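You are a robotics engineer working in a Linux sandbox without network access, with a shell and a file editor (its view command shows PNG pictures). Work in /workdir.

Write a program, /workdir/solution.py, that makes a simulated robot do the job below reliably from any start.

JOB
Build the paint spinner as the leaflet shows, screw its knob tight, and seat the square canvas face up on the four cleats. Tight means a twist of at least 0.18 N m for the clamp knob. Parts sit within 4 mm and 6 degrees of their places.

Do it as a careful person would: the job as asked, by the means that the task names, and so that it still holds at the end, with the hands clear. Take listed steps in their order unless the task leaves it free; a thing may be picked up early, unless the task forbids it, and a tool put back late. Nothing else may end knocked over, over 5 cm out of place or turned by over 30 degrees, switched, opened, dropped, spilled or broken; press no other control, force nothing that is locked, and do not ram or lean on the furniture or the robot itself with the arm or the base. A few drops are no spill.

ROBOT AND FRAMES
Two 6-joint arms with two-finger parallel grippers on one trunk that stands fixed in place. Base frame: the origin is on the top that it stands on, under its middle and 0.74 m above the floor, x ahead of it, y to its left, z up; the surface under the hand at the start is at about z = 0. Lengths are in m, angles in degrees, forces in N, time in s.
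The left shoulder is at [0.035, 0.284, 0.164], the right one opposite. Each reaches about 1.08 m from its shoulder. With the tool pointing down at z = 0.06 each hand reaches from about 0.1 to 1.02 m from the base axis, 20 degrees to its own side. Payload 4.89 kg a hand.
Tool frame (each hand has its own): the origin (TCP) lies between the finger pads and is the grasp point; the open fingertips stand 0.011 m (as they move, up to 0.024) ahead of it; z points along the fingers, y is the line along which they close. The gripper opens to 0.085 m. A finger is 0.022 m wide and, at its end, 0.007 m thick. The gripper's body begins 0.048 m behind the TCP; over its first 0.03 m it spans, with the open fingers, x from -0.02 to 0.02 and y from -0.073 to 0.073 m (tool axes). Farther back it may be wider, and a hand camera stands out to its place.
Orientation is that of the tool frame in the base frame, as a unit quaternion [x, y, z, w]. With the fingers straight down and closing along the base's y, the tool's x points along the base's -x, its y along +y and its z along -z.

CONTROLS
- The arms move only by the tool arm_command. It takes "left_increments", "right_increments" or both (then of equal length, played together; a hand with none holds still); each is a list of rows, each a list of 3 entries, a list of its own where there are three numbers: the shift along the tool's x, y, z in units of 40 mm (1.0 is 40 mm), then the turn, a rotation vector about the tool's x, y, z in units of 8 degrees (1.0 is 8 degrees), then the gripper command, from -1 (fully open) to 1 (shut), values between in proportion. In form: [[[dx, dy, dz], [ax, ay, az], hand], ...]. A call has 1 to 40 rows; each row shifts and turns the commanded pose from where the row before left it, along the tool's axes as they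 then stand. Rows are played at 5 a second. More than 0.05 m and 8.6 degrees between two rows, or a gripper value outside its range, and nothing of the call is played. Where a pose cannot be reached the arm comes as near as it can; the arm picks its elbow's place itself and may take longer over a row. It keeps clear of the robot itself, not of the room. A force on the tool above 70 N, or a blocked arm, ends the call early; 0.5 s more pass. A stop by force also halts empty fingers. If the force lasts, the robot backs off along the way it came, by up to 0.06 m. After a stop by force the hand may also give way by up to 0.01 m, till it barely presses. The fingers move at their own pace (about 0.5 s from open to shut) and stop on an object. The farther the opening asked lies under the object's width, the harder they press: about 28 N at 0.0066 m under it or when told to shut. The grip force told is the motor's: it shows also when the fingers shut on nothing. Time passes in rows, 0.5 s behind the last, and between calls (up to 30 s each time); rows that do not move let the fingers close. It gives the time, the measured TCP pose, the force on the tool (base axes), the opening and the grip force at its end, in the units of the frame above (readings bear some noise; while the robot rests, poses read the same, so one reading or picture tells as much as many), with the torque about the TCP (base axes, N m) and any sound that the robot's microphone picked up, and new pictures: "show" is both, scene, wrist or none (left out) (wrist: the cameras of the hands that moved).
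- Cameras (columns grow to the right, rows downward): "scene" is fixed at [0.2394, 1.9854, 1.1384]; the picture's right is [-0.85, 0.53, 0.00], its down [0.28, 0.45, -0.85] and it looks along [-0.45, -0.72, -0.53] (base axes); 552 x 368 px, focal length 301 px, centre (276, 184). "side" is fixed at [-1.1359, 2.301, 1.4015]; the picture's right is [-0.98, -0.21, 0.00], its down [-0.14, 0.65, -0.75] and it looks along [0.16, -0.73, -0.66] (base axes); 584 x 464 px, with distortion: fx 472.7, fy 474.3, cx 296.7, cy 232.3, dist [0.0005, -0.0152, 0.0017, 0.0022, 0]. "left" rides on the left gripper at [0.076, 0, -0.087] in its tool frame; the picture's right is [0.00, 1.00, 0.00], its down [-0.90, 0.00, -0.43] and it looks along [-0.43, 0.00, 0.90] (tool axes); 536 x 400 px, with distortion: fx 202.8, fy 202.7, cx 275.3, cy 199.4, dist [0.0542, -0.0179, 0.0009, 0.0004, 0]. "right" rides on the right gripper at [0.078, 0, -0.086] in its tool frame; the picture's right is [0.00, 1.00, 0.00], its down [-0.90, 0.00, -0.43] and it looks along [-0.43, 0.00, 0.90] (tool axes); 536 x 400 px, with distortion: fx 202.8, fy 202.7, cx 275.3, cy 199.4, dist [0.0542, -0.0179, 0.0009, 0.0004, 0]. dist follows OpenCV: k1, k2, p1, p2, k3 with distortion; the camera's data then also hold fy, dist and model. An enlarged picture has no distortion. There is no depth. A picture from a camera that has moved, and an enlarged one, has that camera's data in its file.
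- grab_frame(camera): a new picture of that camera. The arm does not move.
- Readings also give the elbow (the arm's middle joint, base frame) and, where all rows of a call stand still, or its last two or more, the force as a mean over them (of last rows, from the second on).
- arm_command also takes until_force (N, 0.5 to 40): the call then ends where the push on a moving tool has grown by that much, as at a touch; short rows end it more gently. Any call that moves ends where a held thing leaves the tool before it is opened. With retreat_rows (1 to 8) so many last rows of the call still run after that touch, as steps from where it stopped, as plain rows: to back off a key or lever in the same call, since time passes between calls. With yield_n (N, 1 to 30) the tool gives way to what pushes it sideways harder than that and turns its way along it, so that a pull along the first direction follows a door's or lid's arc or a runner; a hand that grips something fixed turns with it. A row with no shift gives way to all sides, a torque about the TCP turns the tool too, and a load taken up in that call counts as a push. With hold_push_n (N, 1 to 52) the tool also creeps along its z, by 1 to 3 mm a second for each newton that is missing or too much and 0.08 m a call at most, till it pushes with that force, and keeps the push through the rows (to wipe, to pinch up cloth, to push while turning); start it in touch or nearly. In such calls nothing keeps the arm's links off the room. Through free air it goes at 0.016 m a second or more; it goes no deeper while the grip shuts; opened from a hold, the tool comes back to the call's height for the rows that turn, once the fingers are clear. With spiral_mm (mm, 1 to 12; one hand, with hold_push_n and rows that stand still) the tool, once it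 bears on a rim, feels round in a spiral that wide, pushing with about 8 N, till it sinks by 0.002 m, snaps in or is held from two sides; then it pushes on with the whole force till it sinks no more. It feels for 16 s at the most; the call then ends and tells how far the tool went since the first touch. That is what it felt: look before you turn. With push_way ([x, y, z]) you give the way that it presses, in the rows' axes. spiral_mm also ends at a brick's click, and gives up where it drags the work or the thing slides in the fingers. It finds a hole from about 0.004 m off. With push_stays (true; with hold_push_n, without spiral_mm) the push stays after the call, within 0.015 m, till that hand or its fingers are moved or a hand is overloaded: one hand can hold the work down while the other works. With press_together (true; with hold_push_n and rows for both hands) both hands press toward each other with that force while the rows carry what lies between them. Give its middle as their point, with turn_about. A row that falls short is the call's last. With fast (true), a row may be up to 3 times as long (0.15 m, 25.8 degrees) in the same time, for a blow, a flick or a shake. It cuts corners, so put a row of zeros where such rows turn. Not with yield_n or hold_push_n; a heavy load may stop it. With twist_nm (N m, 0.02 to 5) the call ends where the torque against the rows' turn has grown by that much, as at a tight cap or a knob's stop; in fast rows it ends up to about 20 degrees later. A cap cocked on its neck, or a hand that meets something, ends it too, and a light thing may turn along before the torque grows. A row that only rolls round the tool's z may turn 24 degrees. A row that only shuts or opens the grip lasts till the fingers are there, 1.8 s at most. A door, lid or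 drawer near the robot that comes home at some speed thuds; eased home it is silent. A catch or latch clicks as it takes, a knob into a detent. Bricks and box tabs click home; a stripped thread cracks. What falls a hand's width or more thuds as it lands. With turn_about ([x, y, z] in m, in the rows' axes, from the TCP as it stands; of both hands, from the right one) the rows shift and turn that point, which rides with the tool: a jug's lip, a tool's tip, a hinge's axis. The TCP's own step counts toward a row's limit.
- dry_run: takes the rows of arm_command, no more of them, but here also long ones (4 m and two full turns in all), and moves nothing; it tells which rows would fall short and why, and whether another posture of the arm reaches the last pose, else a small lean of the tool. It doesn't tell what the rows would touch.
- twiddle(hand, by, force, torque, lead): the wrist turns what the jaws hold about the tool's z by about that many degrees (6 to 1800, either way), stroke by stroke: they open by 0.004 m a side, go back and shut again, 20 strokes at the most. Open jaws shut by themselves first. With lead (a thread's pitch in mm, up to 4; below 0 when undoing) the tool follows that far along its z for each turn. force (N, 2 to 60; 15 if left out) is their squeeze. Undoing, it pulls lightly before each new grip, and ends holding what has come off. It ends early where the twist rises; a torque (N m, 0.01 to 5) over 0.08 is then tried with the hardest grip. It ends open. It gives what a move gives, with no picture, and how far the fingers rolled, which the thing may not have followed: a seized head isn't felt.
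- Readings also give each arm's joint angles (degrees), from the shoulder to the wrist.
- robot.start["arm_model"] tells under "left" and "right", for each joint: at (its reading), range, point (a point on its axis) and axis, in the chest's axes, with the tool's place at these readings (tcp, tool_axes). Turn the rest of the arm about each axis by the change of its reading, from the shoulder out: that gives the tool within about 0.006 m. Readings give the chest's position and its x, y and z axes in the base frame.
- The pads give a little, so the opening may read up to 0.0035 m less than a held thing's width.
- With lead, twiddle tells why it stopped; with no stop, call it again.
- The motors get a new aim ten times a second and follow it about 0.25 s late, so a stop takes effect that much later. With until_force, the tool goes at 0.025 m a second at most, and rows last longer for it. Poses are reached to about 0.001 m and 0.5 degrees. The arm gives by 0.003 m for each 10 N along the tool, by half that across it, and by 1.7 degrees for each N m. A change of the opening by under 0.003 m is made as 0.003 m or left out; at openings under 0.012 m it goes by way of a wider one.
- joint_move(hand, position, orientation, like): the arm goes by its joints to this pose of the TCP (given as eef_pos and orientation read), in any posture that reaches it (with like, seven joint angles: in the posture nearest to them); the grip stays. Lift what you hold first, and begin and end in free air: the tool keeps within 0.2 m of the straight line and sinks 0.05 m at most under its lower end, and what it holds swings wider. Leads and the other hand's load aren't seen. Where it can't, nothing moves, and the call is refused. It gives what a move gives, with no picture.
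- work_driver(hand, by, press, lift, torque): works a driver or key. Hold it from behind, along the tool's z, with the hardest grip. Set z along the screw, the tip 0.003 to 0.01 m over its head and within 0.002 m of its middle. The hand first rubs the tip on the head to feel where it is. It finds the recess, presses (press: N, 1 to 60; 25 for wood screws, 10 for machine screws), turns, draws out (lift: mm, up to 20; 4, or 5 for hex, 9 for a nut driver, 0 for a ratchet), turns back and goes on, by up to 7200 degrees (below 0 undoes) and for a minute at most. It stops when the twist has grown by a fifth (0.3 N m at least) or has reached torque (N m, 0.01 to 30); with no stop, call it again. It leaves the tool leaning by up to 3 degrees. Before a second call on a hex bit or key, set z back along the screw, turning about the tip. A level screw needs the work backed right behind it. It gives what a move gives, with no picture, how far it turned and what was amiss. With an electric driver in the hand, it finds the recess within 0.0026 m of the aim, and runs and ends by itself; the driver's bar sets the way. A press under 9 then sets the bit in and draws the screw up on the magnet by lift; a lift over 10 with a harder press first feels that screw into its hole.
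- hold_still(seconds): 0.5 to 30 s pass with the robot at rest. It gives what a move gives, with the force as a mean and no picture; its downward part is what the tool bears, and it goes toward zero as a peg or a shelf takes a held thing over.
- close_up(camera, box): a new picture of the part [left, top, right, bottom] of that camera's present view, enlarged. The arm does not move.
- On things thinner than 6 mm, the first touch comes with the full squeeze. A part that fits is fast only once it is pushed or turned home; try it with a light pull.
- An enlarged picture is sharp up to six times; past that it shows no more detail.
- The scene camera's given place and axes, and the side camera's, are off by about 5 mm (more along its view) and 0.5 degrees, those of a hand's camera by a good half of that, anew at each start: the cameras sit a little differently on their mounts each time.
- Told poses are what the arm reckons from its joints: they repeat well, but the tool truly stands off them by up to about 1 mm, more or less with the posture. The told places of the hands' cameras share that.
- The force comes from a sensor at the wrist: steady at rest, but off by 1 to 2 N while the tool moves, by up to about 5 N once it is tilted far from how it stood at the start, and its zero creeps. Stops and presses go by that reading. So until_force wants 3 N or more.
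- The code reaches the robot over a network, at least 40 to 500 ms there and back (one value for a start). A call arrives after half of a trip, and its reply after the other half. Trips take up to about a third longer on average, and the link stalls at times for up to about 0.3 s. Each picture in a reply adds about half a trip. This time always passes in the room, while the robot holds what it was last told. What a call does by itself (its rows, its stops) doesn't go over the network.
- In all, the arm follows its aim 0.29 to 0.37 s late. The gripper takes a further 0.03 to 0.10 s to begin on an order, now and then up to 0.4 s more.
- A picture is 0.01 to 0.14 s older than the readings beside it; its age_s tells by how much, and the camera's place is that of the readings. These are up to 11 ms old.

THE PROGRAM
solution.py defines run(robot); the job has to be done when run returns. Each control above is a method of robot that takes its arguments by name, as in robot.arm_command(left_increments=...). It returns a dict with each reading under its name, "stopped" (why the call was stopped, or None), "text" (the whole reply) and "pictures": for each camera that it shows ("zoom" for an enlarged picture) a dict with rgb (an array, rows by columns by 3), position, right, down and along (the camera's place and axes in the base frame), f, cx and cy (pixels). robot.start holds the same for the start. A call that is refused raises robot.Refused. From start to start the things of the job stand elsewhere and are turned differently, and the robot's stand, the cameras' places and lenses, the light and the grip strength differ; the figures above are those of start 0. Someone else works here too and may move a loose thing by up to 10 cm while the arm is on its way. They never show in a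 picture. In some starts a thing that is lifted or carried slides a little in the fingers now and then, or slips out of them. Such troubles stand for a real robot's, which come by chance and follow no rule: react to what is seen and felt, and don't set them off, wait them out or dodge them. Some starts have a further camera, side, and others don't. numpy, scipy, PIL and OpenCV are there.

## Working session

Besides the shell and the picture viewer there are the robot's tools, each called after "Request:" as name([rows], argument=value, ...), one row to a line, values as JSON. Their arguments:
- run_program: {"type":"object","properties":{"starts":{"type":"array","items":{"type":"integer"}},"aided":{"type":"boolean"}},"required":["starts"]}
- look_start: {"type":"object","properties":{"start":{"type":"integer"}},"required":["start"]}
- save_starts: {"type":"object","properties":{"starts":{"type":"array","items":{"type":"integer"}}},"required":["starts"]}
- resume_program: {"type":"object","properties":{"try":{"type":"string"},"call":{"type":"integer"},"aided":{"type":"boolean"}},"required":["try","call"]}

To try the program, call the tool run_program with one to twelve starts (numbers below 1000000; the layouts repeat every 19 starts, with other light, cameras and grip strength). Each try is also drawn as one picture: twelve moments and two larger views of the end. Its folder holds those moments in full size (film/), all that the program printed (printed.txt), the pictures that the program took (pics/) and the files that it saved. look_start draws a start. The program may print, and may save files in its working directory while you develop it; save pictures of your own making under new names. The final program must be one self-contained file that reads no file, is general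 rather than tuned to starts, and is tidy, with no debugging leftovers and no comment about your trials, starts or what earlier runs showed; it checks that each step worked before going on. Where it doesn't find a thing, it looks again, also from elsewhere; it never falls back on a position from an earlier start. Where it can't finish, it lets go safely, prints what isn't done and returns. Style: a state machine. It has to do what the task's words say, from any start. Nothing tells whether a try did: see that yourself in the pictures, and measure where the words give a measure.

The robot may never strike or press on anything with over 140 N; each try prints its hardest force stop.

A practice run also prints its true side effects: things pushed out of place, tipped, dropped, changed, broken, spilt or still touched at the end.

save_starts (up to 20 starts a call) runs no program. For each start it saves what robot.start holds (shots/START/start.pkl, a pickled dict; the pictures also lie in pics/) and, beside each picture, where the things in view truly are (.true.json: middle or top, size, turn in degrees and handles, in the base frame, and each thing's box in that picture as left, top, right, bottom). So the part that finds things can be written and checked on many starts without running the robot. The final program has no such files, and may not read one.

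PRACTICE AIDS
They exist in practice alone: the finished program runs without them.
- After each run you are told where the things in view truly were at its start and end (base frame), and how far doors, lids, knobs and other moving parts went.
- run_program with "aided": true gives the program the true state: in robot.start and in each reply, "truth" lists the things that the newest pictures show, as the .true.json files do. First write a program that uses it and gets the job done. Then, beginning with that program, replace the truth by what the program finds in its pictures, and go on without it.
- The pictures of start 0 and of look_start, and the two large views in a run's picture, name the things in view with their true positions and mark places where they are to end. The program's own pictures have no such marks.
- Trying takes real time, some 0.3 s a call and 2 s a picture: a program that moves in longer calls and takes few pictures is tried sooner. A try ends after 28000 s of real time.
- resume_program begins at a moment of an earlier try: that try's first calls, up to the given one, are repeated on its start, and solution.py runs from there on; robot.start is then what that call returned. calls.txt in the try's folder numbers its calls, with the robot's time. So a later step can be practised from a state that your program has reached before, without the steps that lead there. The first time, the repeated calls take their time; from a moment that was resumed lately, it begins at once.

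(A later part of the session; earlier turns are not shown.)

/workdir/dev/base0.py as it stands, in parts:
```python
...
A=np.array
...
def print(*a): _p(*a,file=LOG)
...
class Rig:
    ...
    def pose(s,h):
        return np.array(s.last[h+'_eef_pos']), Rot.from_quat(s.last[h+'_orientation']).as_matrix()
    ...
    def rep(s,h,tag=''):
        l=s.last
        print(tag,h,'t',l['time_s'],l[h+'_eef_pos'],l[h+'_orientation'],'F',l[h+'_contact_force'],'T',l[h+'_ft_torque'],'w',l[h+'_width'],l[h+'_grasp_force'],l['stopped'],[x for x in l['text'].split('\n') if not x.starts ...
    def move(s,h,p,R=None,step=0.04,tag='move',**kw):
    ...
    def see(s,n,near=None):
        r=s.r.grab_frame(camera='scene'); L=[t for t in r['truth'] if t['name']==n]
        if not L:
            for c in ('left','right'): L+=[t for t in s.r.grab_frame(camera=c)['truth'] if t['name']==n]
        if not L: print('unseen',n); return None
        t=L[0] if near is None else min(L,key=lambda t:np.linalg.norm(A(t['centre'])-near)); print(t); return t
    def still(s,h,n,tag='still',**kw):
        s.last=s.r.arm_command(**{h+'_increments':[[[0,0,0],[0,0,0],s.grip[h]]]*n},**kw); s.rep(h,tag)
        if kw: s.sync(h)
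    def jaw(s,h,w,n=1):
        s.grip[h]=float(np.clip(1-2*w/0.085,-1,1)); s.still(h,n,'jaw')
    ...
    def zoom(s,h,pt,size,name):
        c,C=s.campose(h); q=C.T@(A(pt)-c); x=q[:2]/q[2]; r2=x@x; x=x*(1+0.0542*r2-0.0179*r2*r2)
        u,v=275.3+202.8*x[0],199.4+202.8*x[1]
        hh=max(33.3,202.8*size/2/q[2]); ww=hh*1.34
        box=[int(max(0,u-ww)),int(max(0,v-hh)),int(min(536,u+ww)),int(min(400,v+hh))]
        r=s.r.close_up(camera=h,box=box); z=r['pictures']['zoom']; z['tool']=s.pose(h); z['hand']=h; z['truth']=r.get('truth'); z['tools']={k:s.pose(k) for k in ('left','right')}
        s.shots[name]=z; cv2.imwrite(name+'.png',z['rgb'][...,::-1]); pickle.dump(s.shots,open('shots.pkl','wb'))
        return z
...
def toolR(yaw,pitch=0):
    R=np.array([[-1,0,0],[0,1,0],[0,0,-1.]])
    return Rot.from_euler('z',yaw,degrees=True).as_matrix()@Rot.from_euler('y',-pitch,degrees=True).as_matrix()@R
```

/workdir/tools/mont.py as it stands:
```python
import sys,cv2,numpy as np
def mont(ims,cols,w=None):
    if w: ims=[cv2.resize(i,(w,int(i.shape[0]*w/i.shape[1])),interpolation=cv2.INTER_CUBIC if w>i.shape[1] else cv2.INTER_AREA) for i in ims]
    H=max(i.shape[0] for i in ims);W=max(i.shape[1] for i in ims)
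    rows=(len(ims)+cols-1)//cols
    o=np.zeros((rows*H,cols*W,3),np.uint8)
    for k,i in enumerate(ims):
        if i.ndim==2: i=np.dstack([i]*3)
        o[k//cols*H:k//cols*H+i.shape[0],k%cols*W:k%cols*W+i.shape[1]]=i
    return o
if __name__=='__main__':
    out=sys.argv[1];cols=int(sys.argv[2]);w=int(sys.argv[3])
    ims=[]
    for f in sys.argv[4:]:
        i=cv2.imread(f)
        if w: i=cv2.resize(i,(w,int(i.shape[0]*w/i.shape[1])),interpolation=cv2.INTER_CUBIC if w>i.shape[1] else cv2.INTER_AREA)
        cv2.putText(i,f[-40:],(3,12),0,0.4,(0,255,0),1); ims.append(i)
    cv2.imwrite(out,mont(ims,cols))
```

```bash
cd /workdir; r=$(ls -d runs/* | tail -1); sed -E "s/stopped in row ([0-9]+) \((right|left) hand\): the force on the tool changed.*/STOP \1/; s/None \[\]//; s/'size': \[[^]]*\], //; s/'//g" $r/log.txt | grep -vE "^jaw" | cut -c1-520
```

```text
{name: thrust bearing, centre: [0.308, -0.15, 0.014], yaw: 74.0, tilt: 0, foot_top_z: [0.009, 0.019]}
PUT bearing 0.09029999999999999 0.0583
move[ 0.379  -0.049   0.0543] right t 21.6 [0.3794, -0.0494, 0.089] [0.0, 1.0, 0.0, 0.001] F [-0.4, -0.1, -0.2] T [0.01, -0.07, -0.01] w 0.0297 36.3 STOP 5
still right t 27.1 [0.3782, -0.0486, 0.0569] [0.0, 1.0, 0.001, 0.002] F [-0.2, -0.3, 1.0] T [0.02, 0.03, 0.0] w 0.0297 36.1 stopped in row 5 (right hand): it sank and bears again, or is held from two sides; the commanded pose is now the measured one [the right tool went since the first touch: [-0.0008, 0.0004, -0.031], stopped in row 5 (right hand): it sank and bears again, or is held from two sides; the commanded pose is now the measured one]
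move[ 0.3782 -0.0486  0.0543] right t 28.7 [0.3782, -0.0486, 0.0569] [0.0, 1.0, 0.001, 0.002] F [0.2, -0.1, 0.6] T [0.01, 0.02, 0.0] w 0.0297 36.6 STOP 2
{name: thrust bearing, centre: [0.38, -0.049, 0.038], yaw: 67.0, tilt: 0, foot_top_z: [0.033, 0.043]}
{name: spinner hub, centre: [0.207, -0.002, 0.039], yaw: -85.0, tilt: 0, foot_top_z: [0.009, 0.068]}
PUT hub 0.1077 0.0857
move[ 0.379  -0.049   0.0817] right t 51.5 [0.379, -0.0498, 0.1069] [0.002, 1.0, 0.0, 0.002] F [-0.1, -1.0, -0.4] T [-0.03, -0.04, 0.01] w 0.0578 35.6 STOP 5
still right t 55.4 [0.3789, -0.0499, 0.0936] [0.001, 1.0, -0.002, 0.001] F [0.1, 0.3, 0.5] T [0.0, -0.07, 0.02] w 0.0578 36.3 stopped in row 5 (right hand): it sank and bears again, or is held from two sides; the commanded pose is now the measured one [the right tool went since the first touch: [0.0, -0.0005, -0.0132], stopped in row 5 (right hand): it sank and bears again, or is held from two sides; the commanded pose is now the measured one]
move[ 0.3789 -0.0499  0.0817] right t 56.9 [0.379, -0.0498, 0.0932] [0.001, 1.0, -0.003, 0.001] F [0.1, 0.1, 0.2] T [-0.01, -0.06, 0.02] w 0.0578 35.6 STOP 3
still right t 65.5 [0.3797, -0.0487, 0.0878] [0.004, 1.0, -0.018, -0.002] F [-0.6, -0.9, 0.6] T [-0.05, -0.12, 0.0] w 0.0578 35.4 stopped in row 5 (right hand): it sank and bears again, or is held from two sides; the commanded pose is now the measured one [the right tool went since the first touch: [0.0004, 0.0013, -0.0057], stopped in row 5 (right hand): it sank and bears again, or is held from two sides; the commanded pose is now the measured one]
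move[ 0.3797 -0.0487  0.0817] right t 67.0 [0.3796, -0.0491, 0.0879] [0.004, 1.0, -0.013, -0.001] F [0.2, 1.0, -0.2] T [-0.21, 0.02, 0.02] w 0.0578 35.6 STOP 3
still right t 71.7 [0.3792, -0.0489, 0.0878] [0.004, 1.0, -0.015, 0.002] F [0.4, 0.7, -0.4] T [-0.05, -0.08, 0.02] w 0.0578 35.1 stopped in row 5 (right hand): it sank and bears again, or is held from two sides; the commanded pose is now the measured one [the right tool went since the first touch: [-0.0004, 0.0002, 0.0], stopped in row 5 (right hand): it sank and bears again, or is held from two sides; the commanded pose is now the measured one]
move[ 0.3792 -0.0489  0.0817] right t 73.2 [0.3794, -0.049, 0.0878] [0.003, 1.0, -0.014, 0.001] F [0.2, 0.3, 1.0] T [-0.18, 0.02, 0.03] w 0.0578 35.6 STOP 3
still right t 90.8 [0.3807, -0.0517, 0.0879] [0.026, 1.0, -0.012, 0.005] F [2.5, 7.1, -2.5] T [-0.19, -0.05, 0.06] w 0.0578 35.4 None [the right tool went since the first touch: [0.001, -0.0023, 0.0002]]
{name: spinner hub, centre: [0.38, -0.051, 0.073], yaw: -94.0, tilt: 0, foot_top_z: [0.043, 0.102]}
{name: lower arm, centre: [0.344, 0.205, 0.015], yaw: 91.0, tilt: 0, foot_top_z: [0.009, 0.021]}
{name: spinner hub, centre: [0.38, -0.051, 0.073], yaw: -94.0, tilt: 0, foot_top_z: [0.043, 0.102]}
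PUT lower 0.1286 0.1011
move[ 0.4209 -0.0519  0.0971] left t 121.2 [0.4206, -0.0531, 0.1061] [0.036, 0.999, 0.0, 0.001] F [0.4, -0.6, 0.7] T [0.1, 0.09, 0.0] w 0.0221 37.1 STOP 16
still left t 132.2 [0.4239, -0.0537, 0.1012] [0.017, 0.999, 0.004, -0.031] F [-0.5, 0.2, 0.4] T [0.01, 0.05, -0.02] w 0.0221 37.0 stopped in row 5 (left hand): it sank and bears again, or is held from two sides; the commanded pose is now the measured one [the left tool went since the first touch: [0.0035, -0.0004, -0.004], stopped in row 5 (left hand): it sank and bears again, or is held from two sides; the commanded pose is now the measured one]
move[ 0.4239 -0.0537  0.0971] left t 133.7 [0.4236, -0.0538, 0.1013] [0.021, 0.999, 0.003, -0.024] F [0.3, -0.5, 0.4] T [0.06, 0.02, 0.0] w 0.0221 37.0 STOP 3
OFF[ 0.4209 -0.0519  0.2   ] left t 138.4 [0.4253, -0.0531, 0.2003] [0.021, 0.999, 0.003, -0.024] F [0.3, -0.5, 0.0] T [0.08, 0.0, -0.02] w 0.0403 0.0 
{name: lower arm, centre: [0.381, -0.052, 0.081], yaw: -2.0, tilt: 0, foot_top_z: [0.075, 0.087]}
{name: upper arm, centre: [0.429, 0.235, 0.015], yaw: -105.0, tilt: 0, foot_top_z: [0.009, 0.021]}
{name: spinner hub, centre: [0.38, -0.051, 0.073], yaw: -92.0, tilt: 0, foot_top_z: [0.043, 0.102]}
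PUT upper 0.1288 0.1013
move[ 0.3805 -0.007   0.0973] left t 158.1 [0.38, -0.0069, 0.1245] [-0.694, 0.72, 0.002, 0.0] F [0.4, -0.6, 0.4] T [0.11, 0.03, 0.0] w 0.0221 36.7 STOP 6
still left t 165.1 [0.3815, -0.0087, 0.1051] [-0.695, 0.717, -0.033, -0.049] F [0.6, -0.5, 1.0] T [0.06, 0.0, 0.02] w 0.0221 36.6 stopped in row 5 (left hand): it sank and bears again, or is held from two sides; the commanded pose is now the measured one [the left tool went since the first touch: [0.0012, -0.0014, -0.0191], stopped in row 5 (left hand): it sank and bears again, or is held from two sides; the commanded pose is now the measured one]
move[ 0.3815 -0.0087  0.0973] left t 166.5 [0.3813, -0.0089, 0.1053] [-0.695, 0.717, -0.031, -0.046] F [0.3, -0.7, 0.7] T [0.11, 0.06, -0.03] w 0.0221 36.7 STOP 3
still left t 173.8 [0.3826, -0.0057, 0.0995] [-0.695, 0.717, -0.033, -0.049] F [-0.2, -0.3, 1.3] T [0.0, -0.02, -0.01] w 0.0221 36.9 stopped in row 5 (left hand): it sank and bears again, or is held from two sides; the commanded pose is now the measured one [the left tool went since the first touch: [0.001, 0.0032, -0.0056], stopped in row 5 (left hand): it sank and bears again, or is held from two sides; the commanded pose is now the measured one]
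move[ 0.3826 -0.0057  0.0973] left t 175.2 [0.3823, -0.006, 0.1002] [-0.696, 0.717, -0.022, -0.031] F [0.0, -1.1, 1.6] T [0.12, -0.01, -0.01] w 0.0221 37.1 STOP 2
OFF[ 0.3805 -0.007   0.2   ] left t 180.0 [0.3814, -0.001, 0.2004] [-0.695, 0.718, -0.016, -0.026] F [0.0, -0.8, 0.2] T [0.12, -0.04, -0.01] w 0.0403 0.1 
{name: upper arm, centre: [0.38, -0.051, 0.081], yaw: -87.0, tilt: 0, foot_top_z: [0.075, 0.087]}
{name: brass washer, centre: [0.245, -0.215, 0.019], yaw: -90.0, tilt: 0, foot_top_z: [0.017, 0.021]}
PUT washer 0.126 0.11049999999999999
move[ 0.379  -0.049   0.1065] right t 201.9 [0.3798, -0.0515, 0.1109] [-0.378, 0.926, -0.001, 0.002] F [-0.3, -0.2, 3.0] T [0.09, 0.18, 0.0] w 0.0307 36.2 STOP 12
{name: brass washer, centre: [0.381, -0.051, 0.089], yaw: -40.0, tilt: 0, foot_top_z: [0.087, 0.091]}
{name: clamp knob, centre: [0.098, -0.03, 0.008], yaw: -107.0, tilt: 0, foot_top_z: [0.0, 0.016]}
move[0.379 0.071 0.09 ] left t 230.5 [0.3794, 0.0696, 0.0896] [0.653, 0.654, -0.269, 0.273] F [0.2, -0.8, -0.3] T [0.03, -0.05, 0.01] w 0.0403 0.2 
move[ 0.379  -0.049   0.1213] right t 237.6 [0.3797, -0.0516, 0.131] [-0.377, 0.926, -0.001, -0.002] F [0.3, 0.3, 0.3] T [-0.05, 0.04, 0.0] w 0.0333 37.2 STOP 4
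{name: clamp knob, centre: [0.378, -0.053, 0.11], yaw: -63.0, tilt: 0, foot_top_z: [0.102, 0.118]}
still right t 240.2 [0.3799, -0.0514, 0.131] [-0.377, 0.926, -0.001, -0.001] F [-0.7, -0.5, 5.2] T [-0.06, 0.07, 0.0] w 0.0333 36.6 
{name: clamp knob, centre: [0.379, -0.053, 0.11], yaw: -63.0, tilt: 0, foot_top_z: [0.102, 0.118]}
twiddle right t 270.2 [0.3801, -0.0511, 0.1264] [-0.381, 0.925, 0.004, -0.002] F [0.1, 0.2, 0.0] T [-0.05, 0.01, -0.01] w 0.0495 0.0 None [fingers rolled: 360.0, strokes: 4]
{name: clamp knob, centre: [0.38, -0.051, 0.105], yaw: -67.0, tilt: 0, foot_top_z: [0.097, 0.113]}
{name: lower arm, centre: [0.38, -0.051, 0.081], yaw: -2.0, tilt: 0, foot_top_z: [0.075, 0.087]}
 left t 270.2 [0.3794, 0.0696, 0.0895] [0.653, 0.654, -0.269, 0.273] F [0.3, -0.7, -0.6] T [0.0, -0.05, 0.02] w 0.0251 0.0 None [fingers rolled: 360.0, strokes: 4]
twiddle right t 337.1 [0.3799, -0.0518, 0.1234] [0.846, 0.534, 0.004, 0.001] F [0.1, 0.3, -0.1] T [-0.04, 0.04, -0.01] w 0.0485 0.1 None [fingers rolled: 1060.0, strokes: 7]
{name: clamp knob, centre: [0.38, -0.051, 0.102], yaw: -47.0, tilt: 0, foot_top_z: [0.094, 0.11]}
{name: lower arm, centre: [0.379, -0.051, 0.081], yaw: -1.0, tilt: 0, foot_top_z: [0.075, 0.087]}
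 left t 337.1 [0.3794, 0.0696, 0.0895] [0.653, 0.654, -0.269, 0.273] F [0.3, -0.5, -0.5] T [-0.02, -0.04, 0.01] w 0.0251 0.1 None [fingers rolled: 1060.0, strokes: 7]
twiddle right t 407.6 [0.3791, -0.0508, 0.1215] [-0.136, 0.991, 0.003, 0.004] F [0.8, 0.3, -0.3] T [-0.06, 0.11, 0.0] w 0.0485 0.1 the twist at the wrist rose to the torque asked for [fingers rolled: 743.0, strokes: 7, stopped: the twist at the wrist rose to the torque asked for]
{name: clamp knob, centre: [0.38, -0.051, 0.099], yaw: -98.0, tilt: 0, foot_top_z: [0.091, 0.107]}
{name: lower arm, centre: [0.38, -0.051, 0.081], yaw: 1.0, tilt: 0, foot_top_z: [0.075, 0.087]}
 left t 407.6 [0.3794, 0.0696, 0.0895] [0.653, 0.654, -0.269, 0.273] F [-0.2, -0.2, -1.3] T [-0.12, -0.09, 0.05] w 0.0251 0.1 the twist at the wrist rose to the torque asked for [fingers rolled: 743.0, strokes: 7, stopped: the twist at the wrist rose to the torque asked for]
twiddle right t 421.9 [0.3792, -0.0507, 0.1217] [-0.073, 0.997, 0.003, 0.006] F [0.6, -0.1, 0.2] T [0.0, 0.09, 0.0] w 0.0485 0.0 the twist at the wrist rose to the torque asked for [fingers rolled: 1.0, strokes: 2, stopped: the twist at the wrist rose to the torque asked for]
{name: clamp knob, centre: [0.38, -0.051, 0.099], yaw: -105.0, tilt: 0, foot_top_z: [0.091, 0.107]}
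{name: lower arm, centre: [0.38, -0.051, 0.081], yaw: 1.0, tilt: 0, foot_top_z: [0.075, 0.087]}
 left t 421.9 [0.3794, 0.0696, 0.0895] [0.653, 0.654, -0.269, 0.273] F [0.1, -0.3, -1.2] T [-0.11, -0.07, 0.0] w 0.0251 0.1 the twist at the wrist rose to the torque asked for [fingers rolled: 1.0, strokes: 2, stopped: the twist at the wrist rose to the torque asked for]
```

```bash
cd /workdir; cat dev/base0.py > solution.py; cat >> solution.py <<'E'
def run(robot):
    g=Rig(robot); h='right'
    g.grip={'left':1-2*0.025/0.085,'right':1-2*0.05/0.085}
    g.still(h,5);g.still('left',5)
    g.jaw(h,0); p,R=g.pose(h)
    for a in [0,-2,-4,-6,-8,-10,-13,-16,-20,-25,-30,-40,-30,-20,-10,-5,0,3,6,9,12,15,12]:
        g.move(h,p,R@Rot.from_euler('z',a,degrees=True).as_matrix())
        g.last=robot.hold_still(seconds=0.5)
        t=[t for t in robot.grab_frame(camera='right')['truth'] if t['name'] in('clamp knob','spinner hub')]
        print(a,g.last['right_ft_torque'][2],g.last['left_contact_force'],[x['yaw'] for x in t])
    g.jaw(h,0.05); g.move(h,p+[0,0,0.12]); g.jaw('left',0.04); g.move('left',g.cmd['left'][0]+[0,0,0.1]); g.move('left',[0.35,0.35,0.3],toolR(0))
    F=A(g.see('spinner foot')['centre'][:2])
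    for k,(xy,yaw,pit) in enumerate((((0.318,-0.419),0,0),((0.457,-0.387),90,20),((0.401,-0.191),0,15),((0.403,-0.261),0,20))):
        R=toolR(yaw,pit); G=A([*xy,0.009+0.036])-R[:,2]*0.012
        g.move(h,[*G[:2],0.25],R); g.jaw(h,0.045); g.move(h,G+[0,0,0.04],R); g.move(h,G,R,step=0.005,until_force=5); g.jaw(h,0); d=g.pose(h)[0]-[*xy,0.009]
        g.move(h,[*G[:2],0.25],R)
        a=np.radians(g.see('lower arm')['yaw']+90*k); T=A([*(F+0.069*A([np.cos(a),np.sin(a)])),0.087])
        g.move(h,[*(T+d)[:2],0.25],R); g.move(h,T+d+[0,0,0.015],R); g.zoom(h,T+[0,0,0.02],0.09,f'cleat{k}'); g.see('canvas cleat',T)
        print('expect',(T+d)[2]-0.0105)
        g.move(h,T+d-[0,0,0.014],R,step=0.002,until_force=4)
        if g.pose(h)[0][2]>(T+d)[2]-0.009: g.move(h,T+d-[0,0,0.018],R,step=0.002,until_force=10)
        g.jaw(h,0.045); g.move(h,[*(T+d)[:2],0.25],R); g.see('canvas cleat',T)
    g.move(h,[F[0]+0.03,F[1],0.22],toolR(0,-25)); g.zoom(h,[*F,0.087],0.25,'cleats')
    t=A(g.see('square canvas')['centre'])
    g.move(h,[*t[:2],0.25],toolR(90));g.jaw(h,0.05)
    g.move(h,[*t[:2],0.165],toolR(90));g.jaw(h,0.0)
    g.move(h,[*t[:2],0.25],toolR(90),step=0.02)
    print(g.last['text'])
E
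```

```text
(no output)
```

Request:
resume_program(try="009_start1", call=130, aided=true)

```text
start 1: the program ran to its end; ended at 640 s after 149 calls; force stops 0; side effects: sp canvas is still touched; picture: runs/010_start1/film.png
truly, at the start (base frame, m): spinner foot middle [0.379, -0.049, 0.037], turned 92.0 degrees; thrust bearing middle [0.308, -0.15, 0.014], turned 74.0 degrees; spinner hub middle [0.207, -0.002, 0.039], turned -85.0 degrees; lower arm middle [0.344, 0.205, 0.015], turned 91.0 degrees; upper arm middle [0.429, 0.235, 0.015], turned -105.0 degrees; brass washer middle [0.245, -0.215, 0.019], turned -90.0 degrees; canvas cleat middle [0.401, -0.191, 0.033], turned 167.0 degrees; canvas cleat middle [0.318, -0.419, 0.033], turned -146.0 degrees; canvas cleat middle [0.457, -0.387, 0.033], turned 89.0 degrees; canvas cleat middle [0.403, -0.261, 0.033], turned 82.0 degrees; square canvas middle [0.44, -0.285, 0.085], turned -90.0 degrees; clamp knob middle [0.098, -0.03, 0.008], turned -107.0 degrees; spinner leaflet middle [0.633, -0.065, 0.133], turned -90.0 degrees; spinner board middle [0.355, -0.035, 0.017], turned -90.0 degrees
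truly, at the end (base frame, m): spinner foot middle [0.38, -0.051, 0.037], turned 90.0 degrees; thrust bearing middle [0.38, -0.051, 0.038], turned 67.0 degrees; spinner hub middle [0.38, -0.051, 0.073], turned -103.0 degrees; lower arm middle [0.38, -0.051, 0.081], turned -13.0 degrees; upper arm middle [0.38, -0.051, 0.081], turned -102.0 degrees; brass washer middle [0.38, -0.051, 0.089], turned -55.0 degrees; canvas cleat middle [0.215, -0.133, 0.021], turned -102.0 degrees; canvas cleat middle [0.462, -0.072, 0.028], turned 112.0 degrees; canvas cleat middle [0.324, 0.095, 0.021], turned -58.0 degrees; canvas cleat middle [0.265, -0.078, 0.021], turned 10.0 degrees; square canvas middle [0.44, -0.285, 0.17], turned -90.0 degrees; clamp knob middle [0.38, -0.051, 0.099], turned -127.0 degrees; spinner leaflet middle [0.633, -0.065, 0.133], turned -90.0 degrees; spinner board middle [0.355, -0.035, 0.017], turned -90.0 degrees; mailer leaflet middle [0.624, 0.485, 0.133], turned -90.0 degrees
```

```bash
cd /workdir; r=$(ls -d runs/* | tail -1); echo $r; sed -E "s/stopped in row ([0-9]+) \((right|left) hand\): the force on the tool changed.*/STOP \1/; s/None \[\]//; s/'size': \[[^]]*\], //; s/'//g" $r/log.txt | grep -vE "^jaw" | cut -c1-320; python3 tools/mont.py pics/m1.png 3 0 $r/cleat*.png
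```

```text
runs/010_start1
still right t 425.6 [0.3794, -0.0506, 0.1217] [-0.073, 0.997, 0.003, 0.006] F [0.5, 0.1, 0.5] T [-0.02, 0.08, -0.01] w 0.0485 0.1 
still left t 427.6 [0.3795, 0.0695, 0.0894] [0.653, 0.653, -0.269, 0.273] F [-0.1, -0.5, -1.1] T [-0.08, -0.08, 0.02] w 0.0251 0.0 
0 0.0 [-0.1, -0.4, -1.5] [-90.0, -105.0]
-2 -0.41 [-3.2, -1.0, -1.3] [-89.0, -103.0]
-4 -0.4 [-3.1, -1.2, -1.2] [-89.0, -101.0]
-6 -0.37 [-2.9, -1.0, -1.2] [-89.0, -99.0]
-8 -0.36 [-2.7, -1.0, -1.2] [-89.0, -97.0]
-10 -0.34 [-2.6, -0.9, -1.5] [-89.0, -95.0]
-13 -0.29 [-2.1, -0.8, -1.5] [-89.0, -92.0]
-16 -0.28 [-1.9, -0.6, -1.6] [-89.0, -90.0]
-20 -0.21 [-1.5, -0.5, -1.5] [-89.0, -85.0]
-25 -0.2 [-1.5, 0.1, -1.6] [-90.0, -80.0]
-30 -0.14 [-0.7, 0.1, -1.8] [-90.0, -75.0]
-40 -0.06 [-0.3, 0.0, -1.5] [-90.0, -65.0]
-30 0.11 [1.1, -0.3, -1.2] [-92.0, -74.0]
-20 0.2 [2.0, -0.3, -1.3] [-92.0, -84.0]
-10 0.3 [2.9, -0.6, -1.2] [-92.0, -94.0]
-5 0.38 [3.4, -0.9, -0.5] [-92.0, -98.0]
0 0.43 [3.9, -1.1, -0.7] [-92.0, -103.0]
3 0.51 [4.4, -1.0, -1.2] [-93.0, -106.0]
6 0.51 [4.4, -1.3, -0.3] [-93.0, -108.0]
9 0.54 [4.5, -1.3, -0.4] [-93.0, -111.0]
12 0.61 [5.1, -1.4, -0.7] [-93.0, -114.0]
15 0.62 [5.5, -1.2, -0.5] [-93.0, -116.0]
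12 -0.01 [0.6, -0.2, -1.0] [-91.0, -115.0]
{name: spinner foot, centre: [0.38, -0.051, 0.037], yaw: 90.0, tilt: 0, foot_top_z: [0.009, 0.065]}
move[ 0.318 -0.419  0.057] right t 523.7 [0.3185, -0.4189, 0.0574] [-0.001, 1.0, 0.0, -0.001] F [0.9, 0.4, 0.2] T [-0.07, 0.12, 0.01] w 0.0455 0.1 
{name: lower arm, centre: [0.38, -0.051, 0.081], yaw: -1.0, tilt: 0, foot_top_z: [0.075, 0.087]}
{name: canvas cleat, centre: [0.45, -0.052, 0.126], yaw: -147.0, tilt: 0, foot_top_z: [0.102, 0.15]}
expect 0.12519999999999998
move[ 0.4496 -0.0522  0.1217] right t 539.5 [0.4501, -0.0515, 0.124] [-0.001, 1.0, 0.0, 0.0] F [1.3, 0.1, 1.6] T [-0.03, 0.12, 0.01] w 0.0267 36.7 
{name: canvas cleat, centre: [0.475, -0.039, 0.097], yaw: -96.0, tilt: 79, foot_top_z: [0.074, 0.12]}
move[ 0.457  -0.3911  0.0563] right t 552.1 [0.4583, -0.3901, 0.0576] [0.697, -0.696, -0.125, -0.123] F [2.0, 0.8, -0.8] T [-0.06, 0.28, 0.11] w 0.0452 0.0 
{name: lower arm, centre: [0.379, -0.051, 0.081], yaw: 7.0, tilt: 0, foot_top_z: [0.075, 0.087]}
{name: canvas cleat, centre: [0.373, 0.018, 0.128], yaw: 88.0, tilt: 1, foot_top_z: [0.104, 0.152]}
expect 0.12539999999999998
move[0.373  0.0142 0.1219] right t 566.6 [0.3738, 0.015, 0.1308] [0.697, -0.695, -0.125, -0.125] F [2.2, -0.1, -0.9] T [-0.03, 0.29, 0.11] w 0.0267 36.3 STOP 14
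OFF[0.373  0.0142 0.1179] right t 569.0 [0.3738, 0.0155, 0.1224] [0.697, -0.695, -0.125, -0.127] F [1.7, 5.6, 6.7] T [0.17, 0.27, 0.11] w 0.0267 36.4 
{name: canvas cleat, centre: [0.324, 0.095, 0.021], yaw: -58.0, tilt: 80, foot_top_z: [0.0, 0.041]}
move[ 0.3979 -0.191   0.0566] right t 582.1 [0.3978, -0.1929, 0.0546] [-0.001, 0.992, -0.004, 0.129] F [-0.4, -0.9, 1.2] T [0.12, -0.03, 0.03] w 0.0452 0.1 
{name: lower arm, centre: [0.379, -0.051, 0.081], yaw: -20.0, tilt: 0, foot_top_z: [0.075, 0.087]}
OFF[ 0.312  -0.0293  0.1479] right t 590.5 [0.3124, -0.031, 0.1442] [-0.001, 0.992, -0.004, 0.13] F [-0.6, -0.8, 0.9] T [0.09, -0.07, 0.02] w 0.0267 36.2 
{name: canvas cleat, centre: [0.316, -0.031, 0.122], yaw: 168.0, tilt: 2, foot_top_z: [0.098, 0.147]}
expect 0.1224
move[ 0.312  -0.0293  0.1189] right t 594.6 [0.311, -0.03, 0.1296] [-0.001, 0.992, -0.004, 0.129] F [-0.7, -0.8, 1.5] T [0.12, -0.03, 0.03] w 0.0267 36.4 STOP 10
move[ 0.312  -0.0293  0.1149] right t 596.5 [0.3111, -0.0296, 0.1275] [-0.002, 0.992, 0.0, 0.128] F [-0.4, -0.4, 0.5] T [0.05, -0.05, -0.01] w 0.0264 37.0 STOP 5
{name: canvas cleat, centre: [0.312, -0.04, 0.1], yaw: -117.0, tilt: 0, foot_top_z: [0.076, 0.124]}
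move[ 0.3989 -0.261   0.0563] right t 608.4 [0.3985, -0.2612, 0.0568] [0.001, 0.985, -0.003, 0.174] F [-0.7, -0.8, 1.1] T [0.1, -0.05, 0.04] w 0.0452 0.1 
{name: lower arm, centre: [0.38, -0.051, 0.081], yaw: -9.0, tilt: 0, foot_top_z: [0.075, 0.087]}
{name: canvas cleat, centre: [0.369, -0.119, 0.126], yaw: 82.0, tilt: 1, foot_top_z: [0.102, 0.15]}
expect 0.12450000000000001
move[ 0.3647 -0.1194  0.121 ] right t 620.4 [0.365, -0.119, 0.1315] [0.001, 0.985, -0.004, 0.173] F [-0.9, -1.0, 1.1] T [0.13, -0.08, 0.04] w 0.0264 36.1 STOP 12
move[ 0.3647 -0.1194  0.117 ] right t 623.1 [0.3654, -0.12, 0.1228] [0.0, 0.985, -0.005, 0.174] F [-1.3, -3.8, 3.7] T [0.06, -0.08, 0.04] w 0.0264 36.9 STOP 8
{name: canvas cleat, centre: [0.466, -0.071, 0.028], yaw: 112.0, tilt: 138, foot_top_z: [-0.002, 0.058]}
{name: square canvas, centre: [0.44, -0.285, 0.085], yaw: -90.0, tilt: 90, foot_top_z: [0.009, 0.161]}
time_s: 640.2
left_eef_pos: [0.3496, 0.35, 0.3002]
left_orientation: [0.001, 1.0, 0.0, 0.002]
left_contact_force: [0.4, -0.4, 0.1]
left_ft_torque: [0.08, 0.04, -0.01]
left_width: 0.0403
left_grasp_force: 0.1
left_joint angles: [-13.2, -32.2, 0.0, 119.5, 87.5, 90.0, -13.3]
left_elbow: [-0.1591, 0.362, 0.524]
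right_eef_pos: [0.4401, -0.2846, 0.2501]
right_orientation: [-0.707, 0.707, 0.001, -0.001]
right_contact_force: [0.9, 0.8, -1.0]
right_ft_torque: [-0.11, 0.12, -0.02]
right_width: 0.0168
right_grasp_force: 36.9
right_joint angles: [0.2, -13.9, 0.0, 116.3, 102.3, 90.0, -89.8]
right_elbow: [-0.0418, -0.4131, 0.577]
right joints allow a turn about the tools z of: [260.0, -80.0]
chest position: [0.0001, 0.0002, 0.1641]
chest axes: [[1.0, 0.0, 0.0], [0.0, 1.0, 0.0], [0.0, 0.0, 1.0]]
head pan, tilt: [-0.3, 65.6]
```

View /workdir/pics/m1.png

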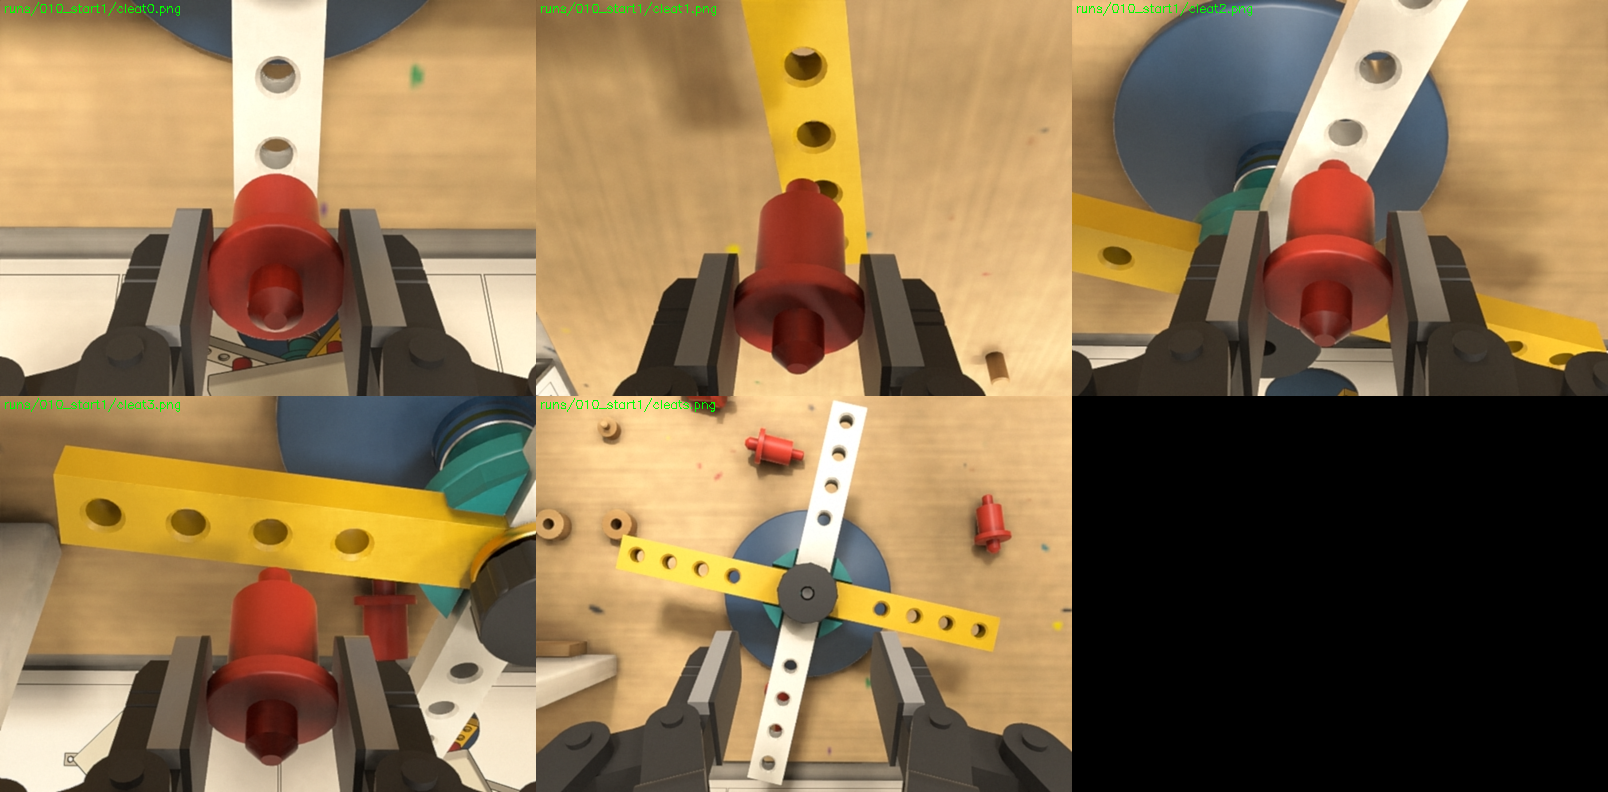

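```bash
cd /workdir; awk '$2>528 && $2<545' runs/010_start1/calls.txt; cat dev/base0.py > solution.py; cat >> solution.py <<'E'
def run(robot):
    g=Rig(robot); h='right'
    g.move('left',[0.42,0.25,0.25],toolR(90)); g.move('left',[0.45,0.15,0.12],toolR(90,-55))
    p,R=g.pose(h); T=A([0.45,-0.052,0.10])
    for i,dz in enumerate((0.008,0.012,0.015,0.018,0.021,0.024,0.027)):
        g.move(h,p-[0,0,dz],R,step=0.002); g.rep(h)
        z=g.zoom('left',T,0.08,f's{i}'); print([ (t['centre'],t['yaw'],t['tilt']) for t in z['truth'] if t['centre'][2]>0.07 and t['name'] in ('canvas cleat','lower arm')])
    g.jaw(h,0.045); g.zoom('left',T,0.08,f's8')
E
```

```text
216 531.8 s arm_command
217 534.2 s arm_command
218 534.6 s close_up
219 535.1 s grab_frame
220 539.5 s arm_command
221 540.8 s arm_command
222 542.6 s arm_command
223 543.0 s grab_frame
```

Request:
resume_program(try="010_start1", call=217, aided=true)

```text
start 1: the program ran to its end; ended at 557 s after 18 calls; force stops 0; side effects: none; picture: runs/011_start1/film.png
truly, at the start (base frame, m): spinner foot middle [0.379, -0.049, 0.037], turned 92.0 degrees; thrust bearing middle [0.308, -0.15, 0.014], turned 74.0 degrees; spinner hub middle [0.207, -0.002, 0.039], turned -85.0 degrees; lower arm middle [0.344, 0.205, 0.015], turned 91.0 degrees; upper arm middle [0.429, 0.235, 0.015], turned -105.0 degrees; brass washer middle [0.245, -0.215, 0.019], turned -90.0 degrees; canvas cleat middle [0.401, -0.191, 0.033], turned 167.0 degrees; canvas cleat middle [0.318, -0.419, 0.033], turned -146.0 degrees; canvas cleat middle [0.457, -0.387, 0.033], turned 89.0 degrees; canvas cleat middle [0.403, -0.261, 0.033], turned 82.0 degrees; square canvas middle [0.44, -0.285, 0.085], turned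 -90.0 degrees; clamp knob middle [0.098, -0.03, 0.008], turned -107.0 degrees; spinner leaflet middle [0.633, -0.065, 0.133], turned -90.0 degrees; spinner board middle [0.355, -0.035, 0.017], turned -90.0 degrees
truly, at the end (base frame, m): spinner foot middle [0.38, -0.051, 0.037], turned 90.0 degrees; thrust bearing middle [0.379, -0.051, 0.038], turned 66.0 degrees; spinner hub middle [0.38, -0.051, 0.073], turned -90.0 degrees; lower arm middle [0.379, -0.051, 0.081], turned 1.0 degrees; upper arm middle [0.38, -0.051, 0.081], turned -89.0 degrees; brass washer middle [0.38, -0.051, 0.089], turned -41.0 degrees; canvas cleat middle [0.401, -0.191, 0.033], turned 167.0 degrees; canvas cleat middle [0.414, -0.016, 0.033], turned 162.0 degrees; canvas cleat middle [0.457, -0.387, 0.033], turned 89.0 degrees; canvas cleat middle [0.403, -0.261, 0.033], turned 82.0 degrees; square canvas middle [0.44, -0.285, 0.085], turned -90.0 degrees; clamp knob middle [0.38, -0.051, 0.099], turned -113.0 degrees; spinner board middle [0.355, -0.035, 0.017], turned -90.0 degrees; spinner leaflet middle [0.633, -0.065, 0.133], turned -90.0 degrees; mailer leaflet middle [0.624, 0.485, 0.133], turned -90.0 degrees
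```

```bash
cd /workdir; r=$(ls -d runs/* | tail -1); echo $r; cat $r/log.txt | cut -c1-220; python3 tools/mont.py pics/m1.png 4 450 $r/s[0-9].png
```

```text
runs/011_start1
 right t 541.9 [0.4496, -0.0518, 0.1438] [-0.001, 1.0, 0.0, -0.001] F [0.7, 0.2, -0.2] T [-0.03, 0.1, 0.01] w 0.0264 36.5 None []
[([0.38, -0.051, 0.081], -1.0, 0), ([0.449, -0.052, 0.117], -153.0, 0)]
 right t 544.1 [0.4496, -0.0517, 0.14] [-0.001, 1.0, 0.0, -0.001] F [0.9, 0.2, 0.1] T [-0.04, 0.13, 0.0] w 0.0264 37.0 None []
[([0.38, -0.051, 0.081], -1.0, 0), ([0.449, -0.052, 0.113], -153.0, 0)]
 right t 546.1 [0.4497, -0.0518, 0.137] [-0.001, 1.0, 0.0, 0.0] F [0.9, 0.4, 0.2] T [-0.07, 0.12, 0.02] w 0.0264 36.6 None []
[([0.38, -0.051, 0.081], -1.0, 0), ([0.449, -0.052, 0.11], -153.0, 0)]
 right t 548.1 [0.4496, -0.0515, 0.1339] [-0.001, 1.0, 0.0, 0.0] F [0.8, 0.5, -0.2] T [-0.08, 0.1, 0.0] w 0.0264 36.7 None []
[([0.38, -0.051, 0.081], -1.0, 0), ([0.449, -0.052, 0.107], -153.0, 0)]
 right t 550.2 [0.4498, -0.0515, 0.1308] [-0.001, 1.0, 0.0, -0.001] F [0.9, 0.6, 0.0] T [-0.08, 0.12, 0.01] w 0.0264 36.8 None []
[([0.38, -0.051, 0.081], -1.0, 0), ([0.449, -0.052, 0.104], -153.0, 0)]
 right t 552.2 [0.4497, -0.0516, 0.1276] [-0.001, 1.0, 0.0, -0.001] F [0.8, 0.6, 0.4] T [-0.08, 0.11, 0.0] w 0.0264 36.6 None []
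[([0.38, -0.051, 0.081], -1.0, 0), ([0.449, -0.052, 0.1], -153.0, 0)]
 right t 554.2 [0.45, -0.0516, 0.1252] [-0.001, 1.0, 0.0, 0.0] F [1.1, 0.0, 2.2] T [-0.01, 0.05, 0.0] w 0.0264 36.5 None []
[([0.381, -0.051, 0.082], -1.0, 3), ([0.45, -0.052, 0.098], -153.0, 0)]
jaw right t 556.2 [0.4498, -0.0517, 0.1243] [-0.001, 1.0, 0.0, 0.0] F [0.7, 0.0, 0.8] T [-0.01, 0.1, 0.0] w 0.0452 0.1 None []
```

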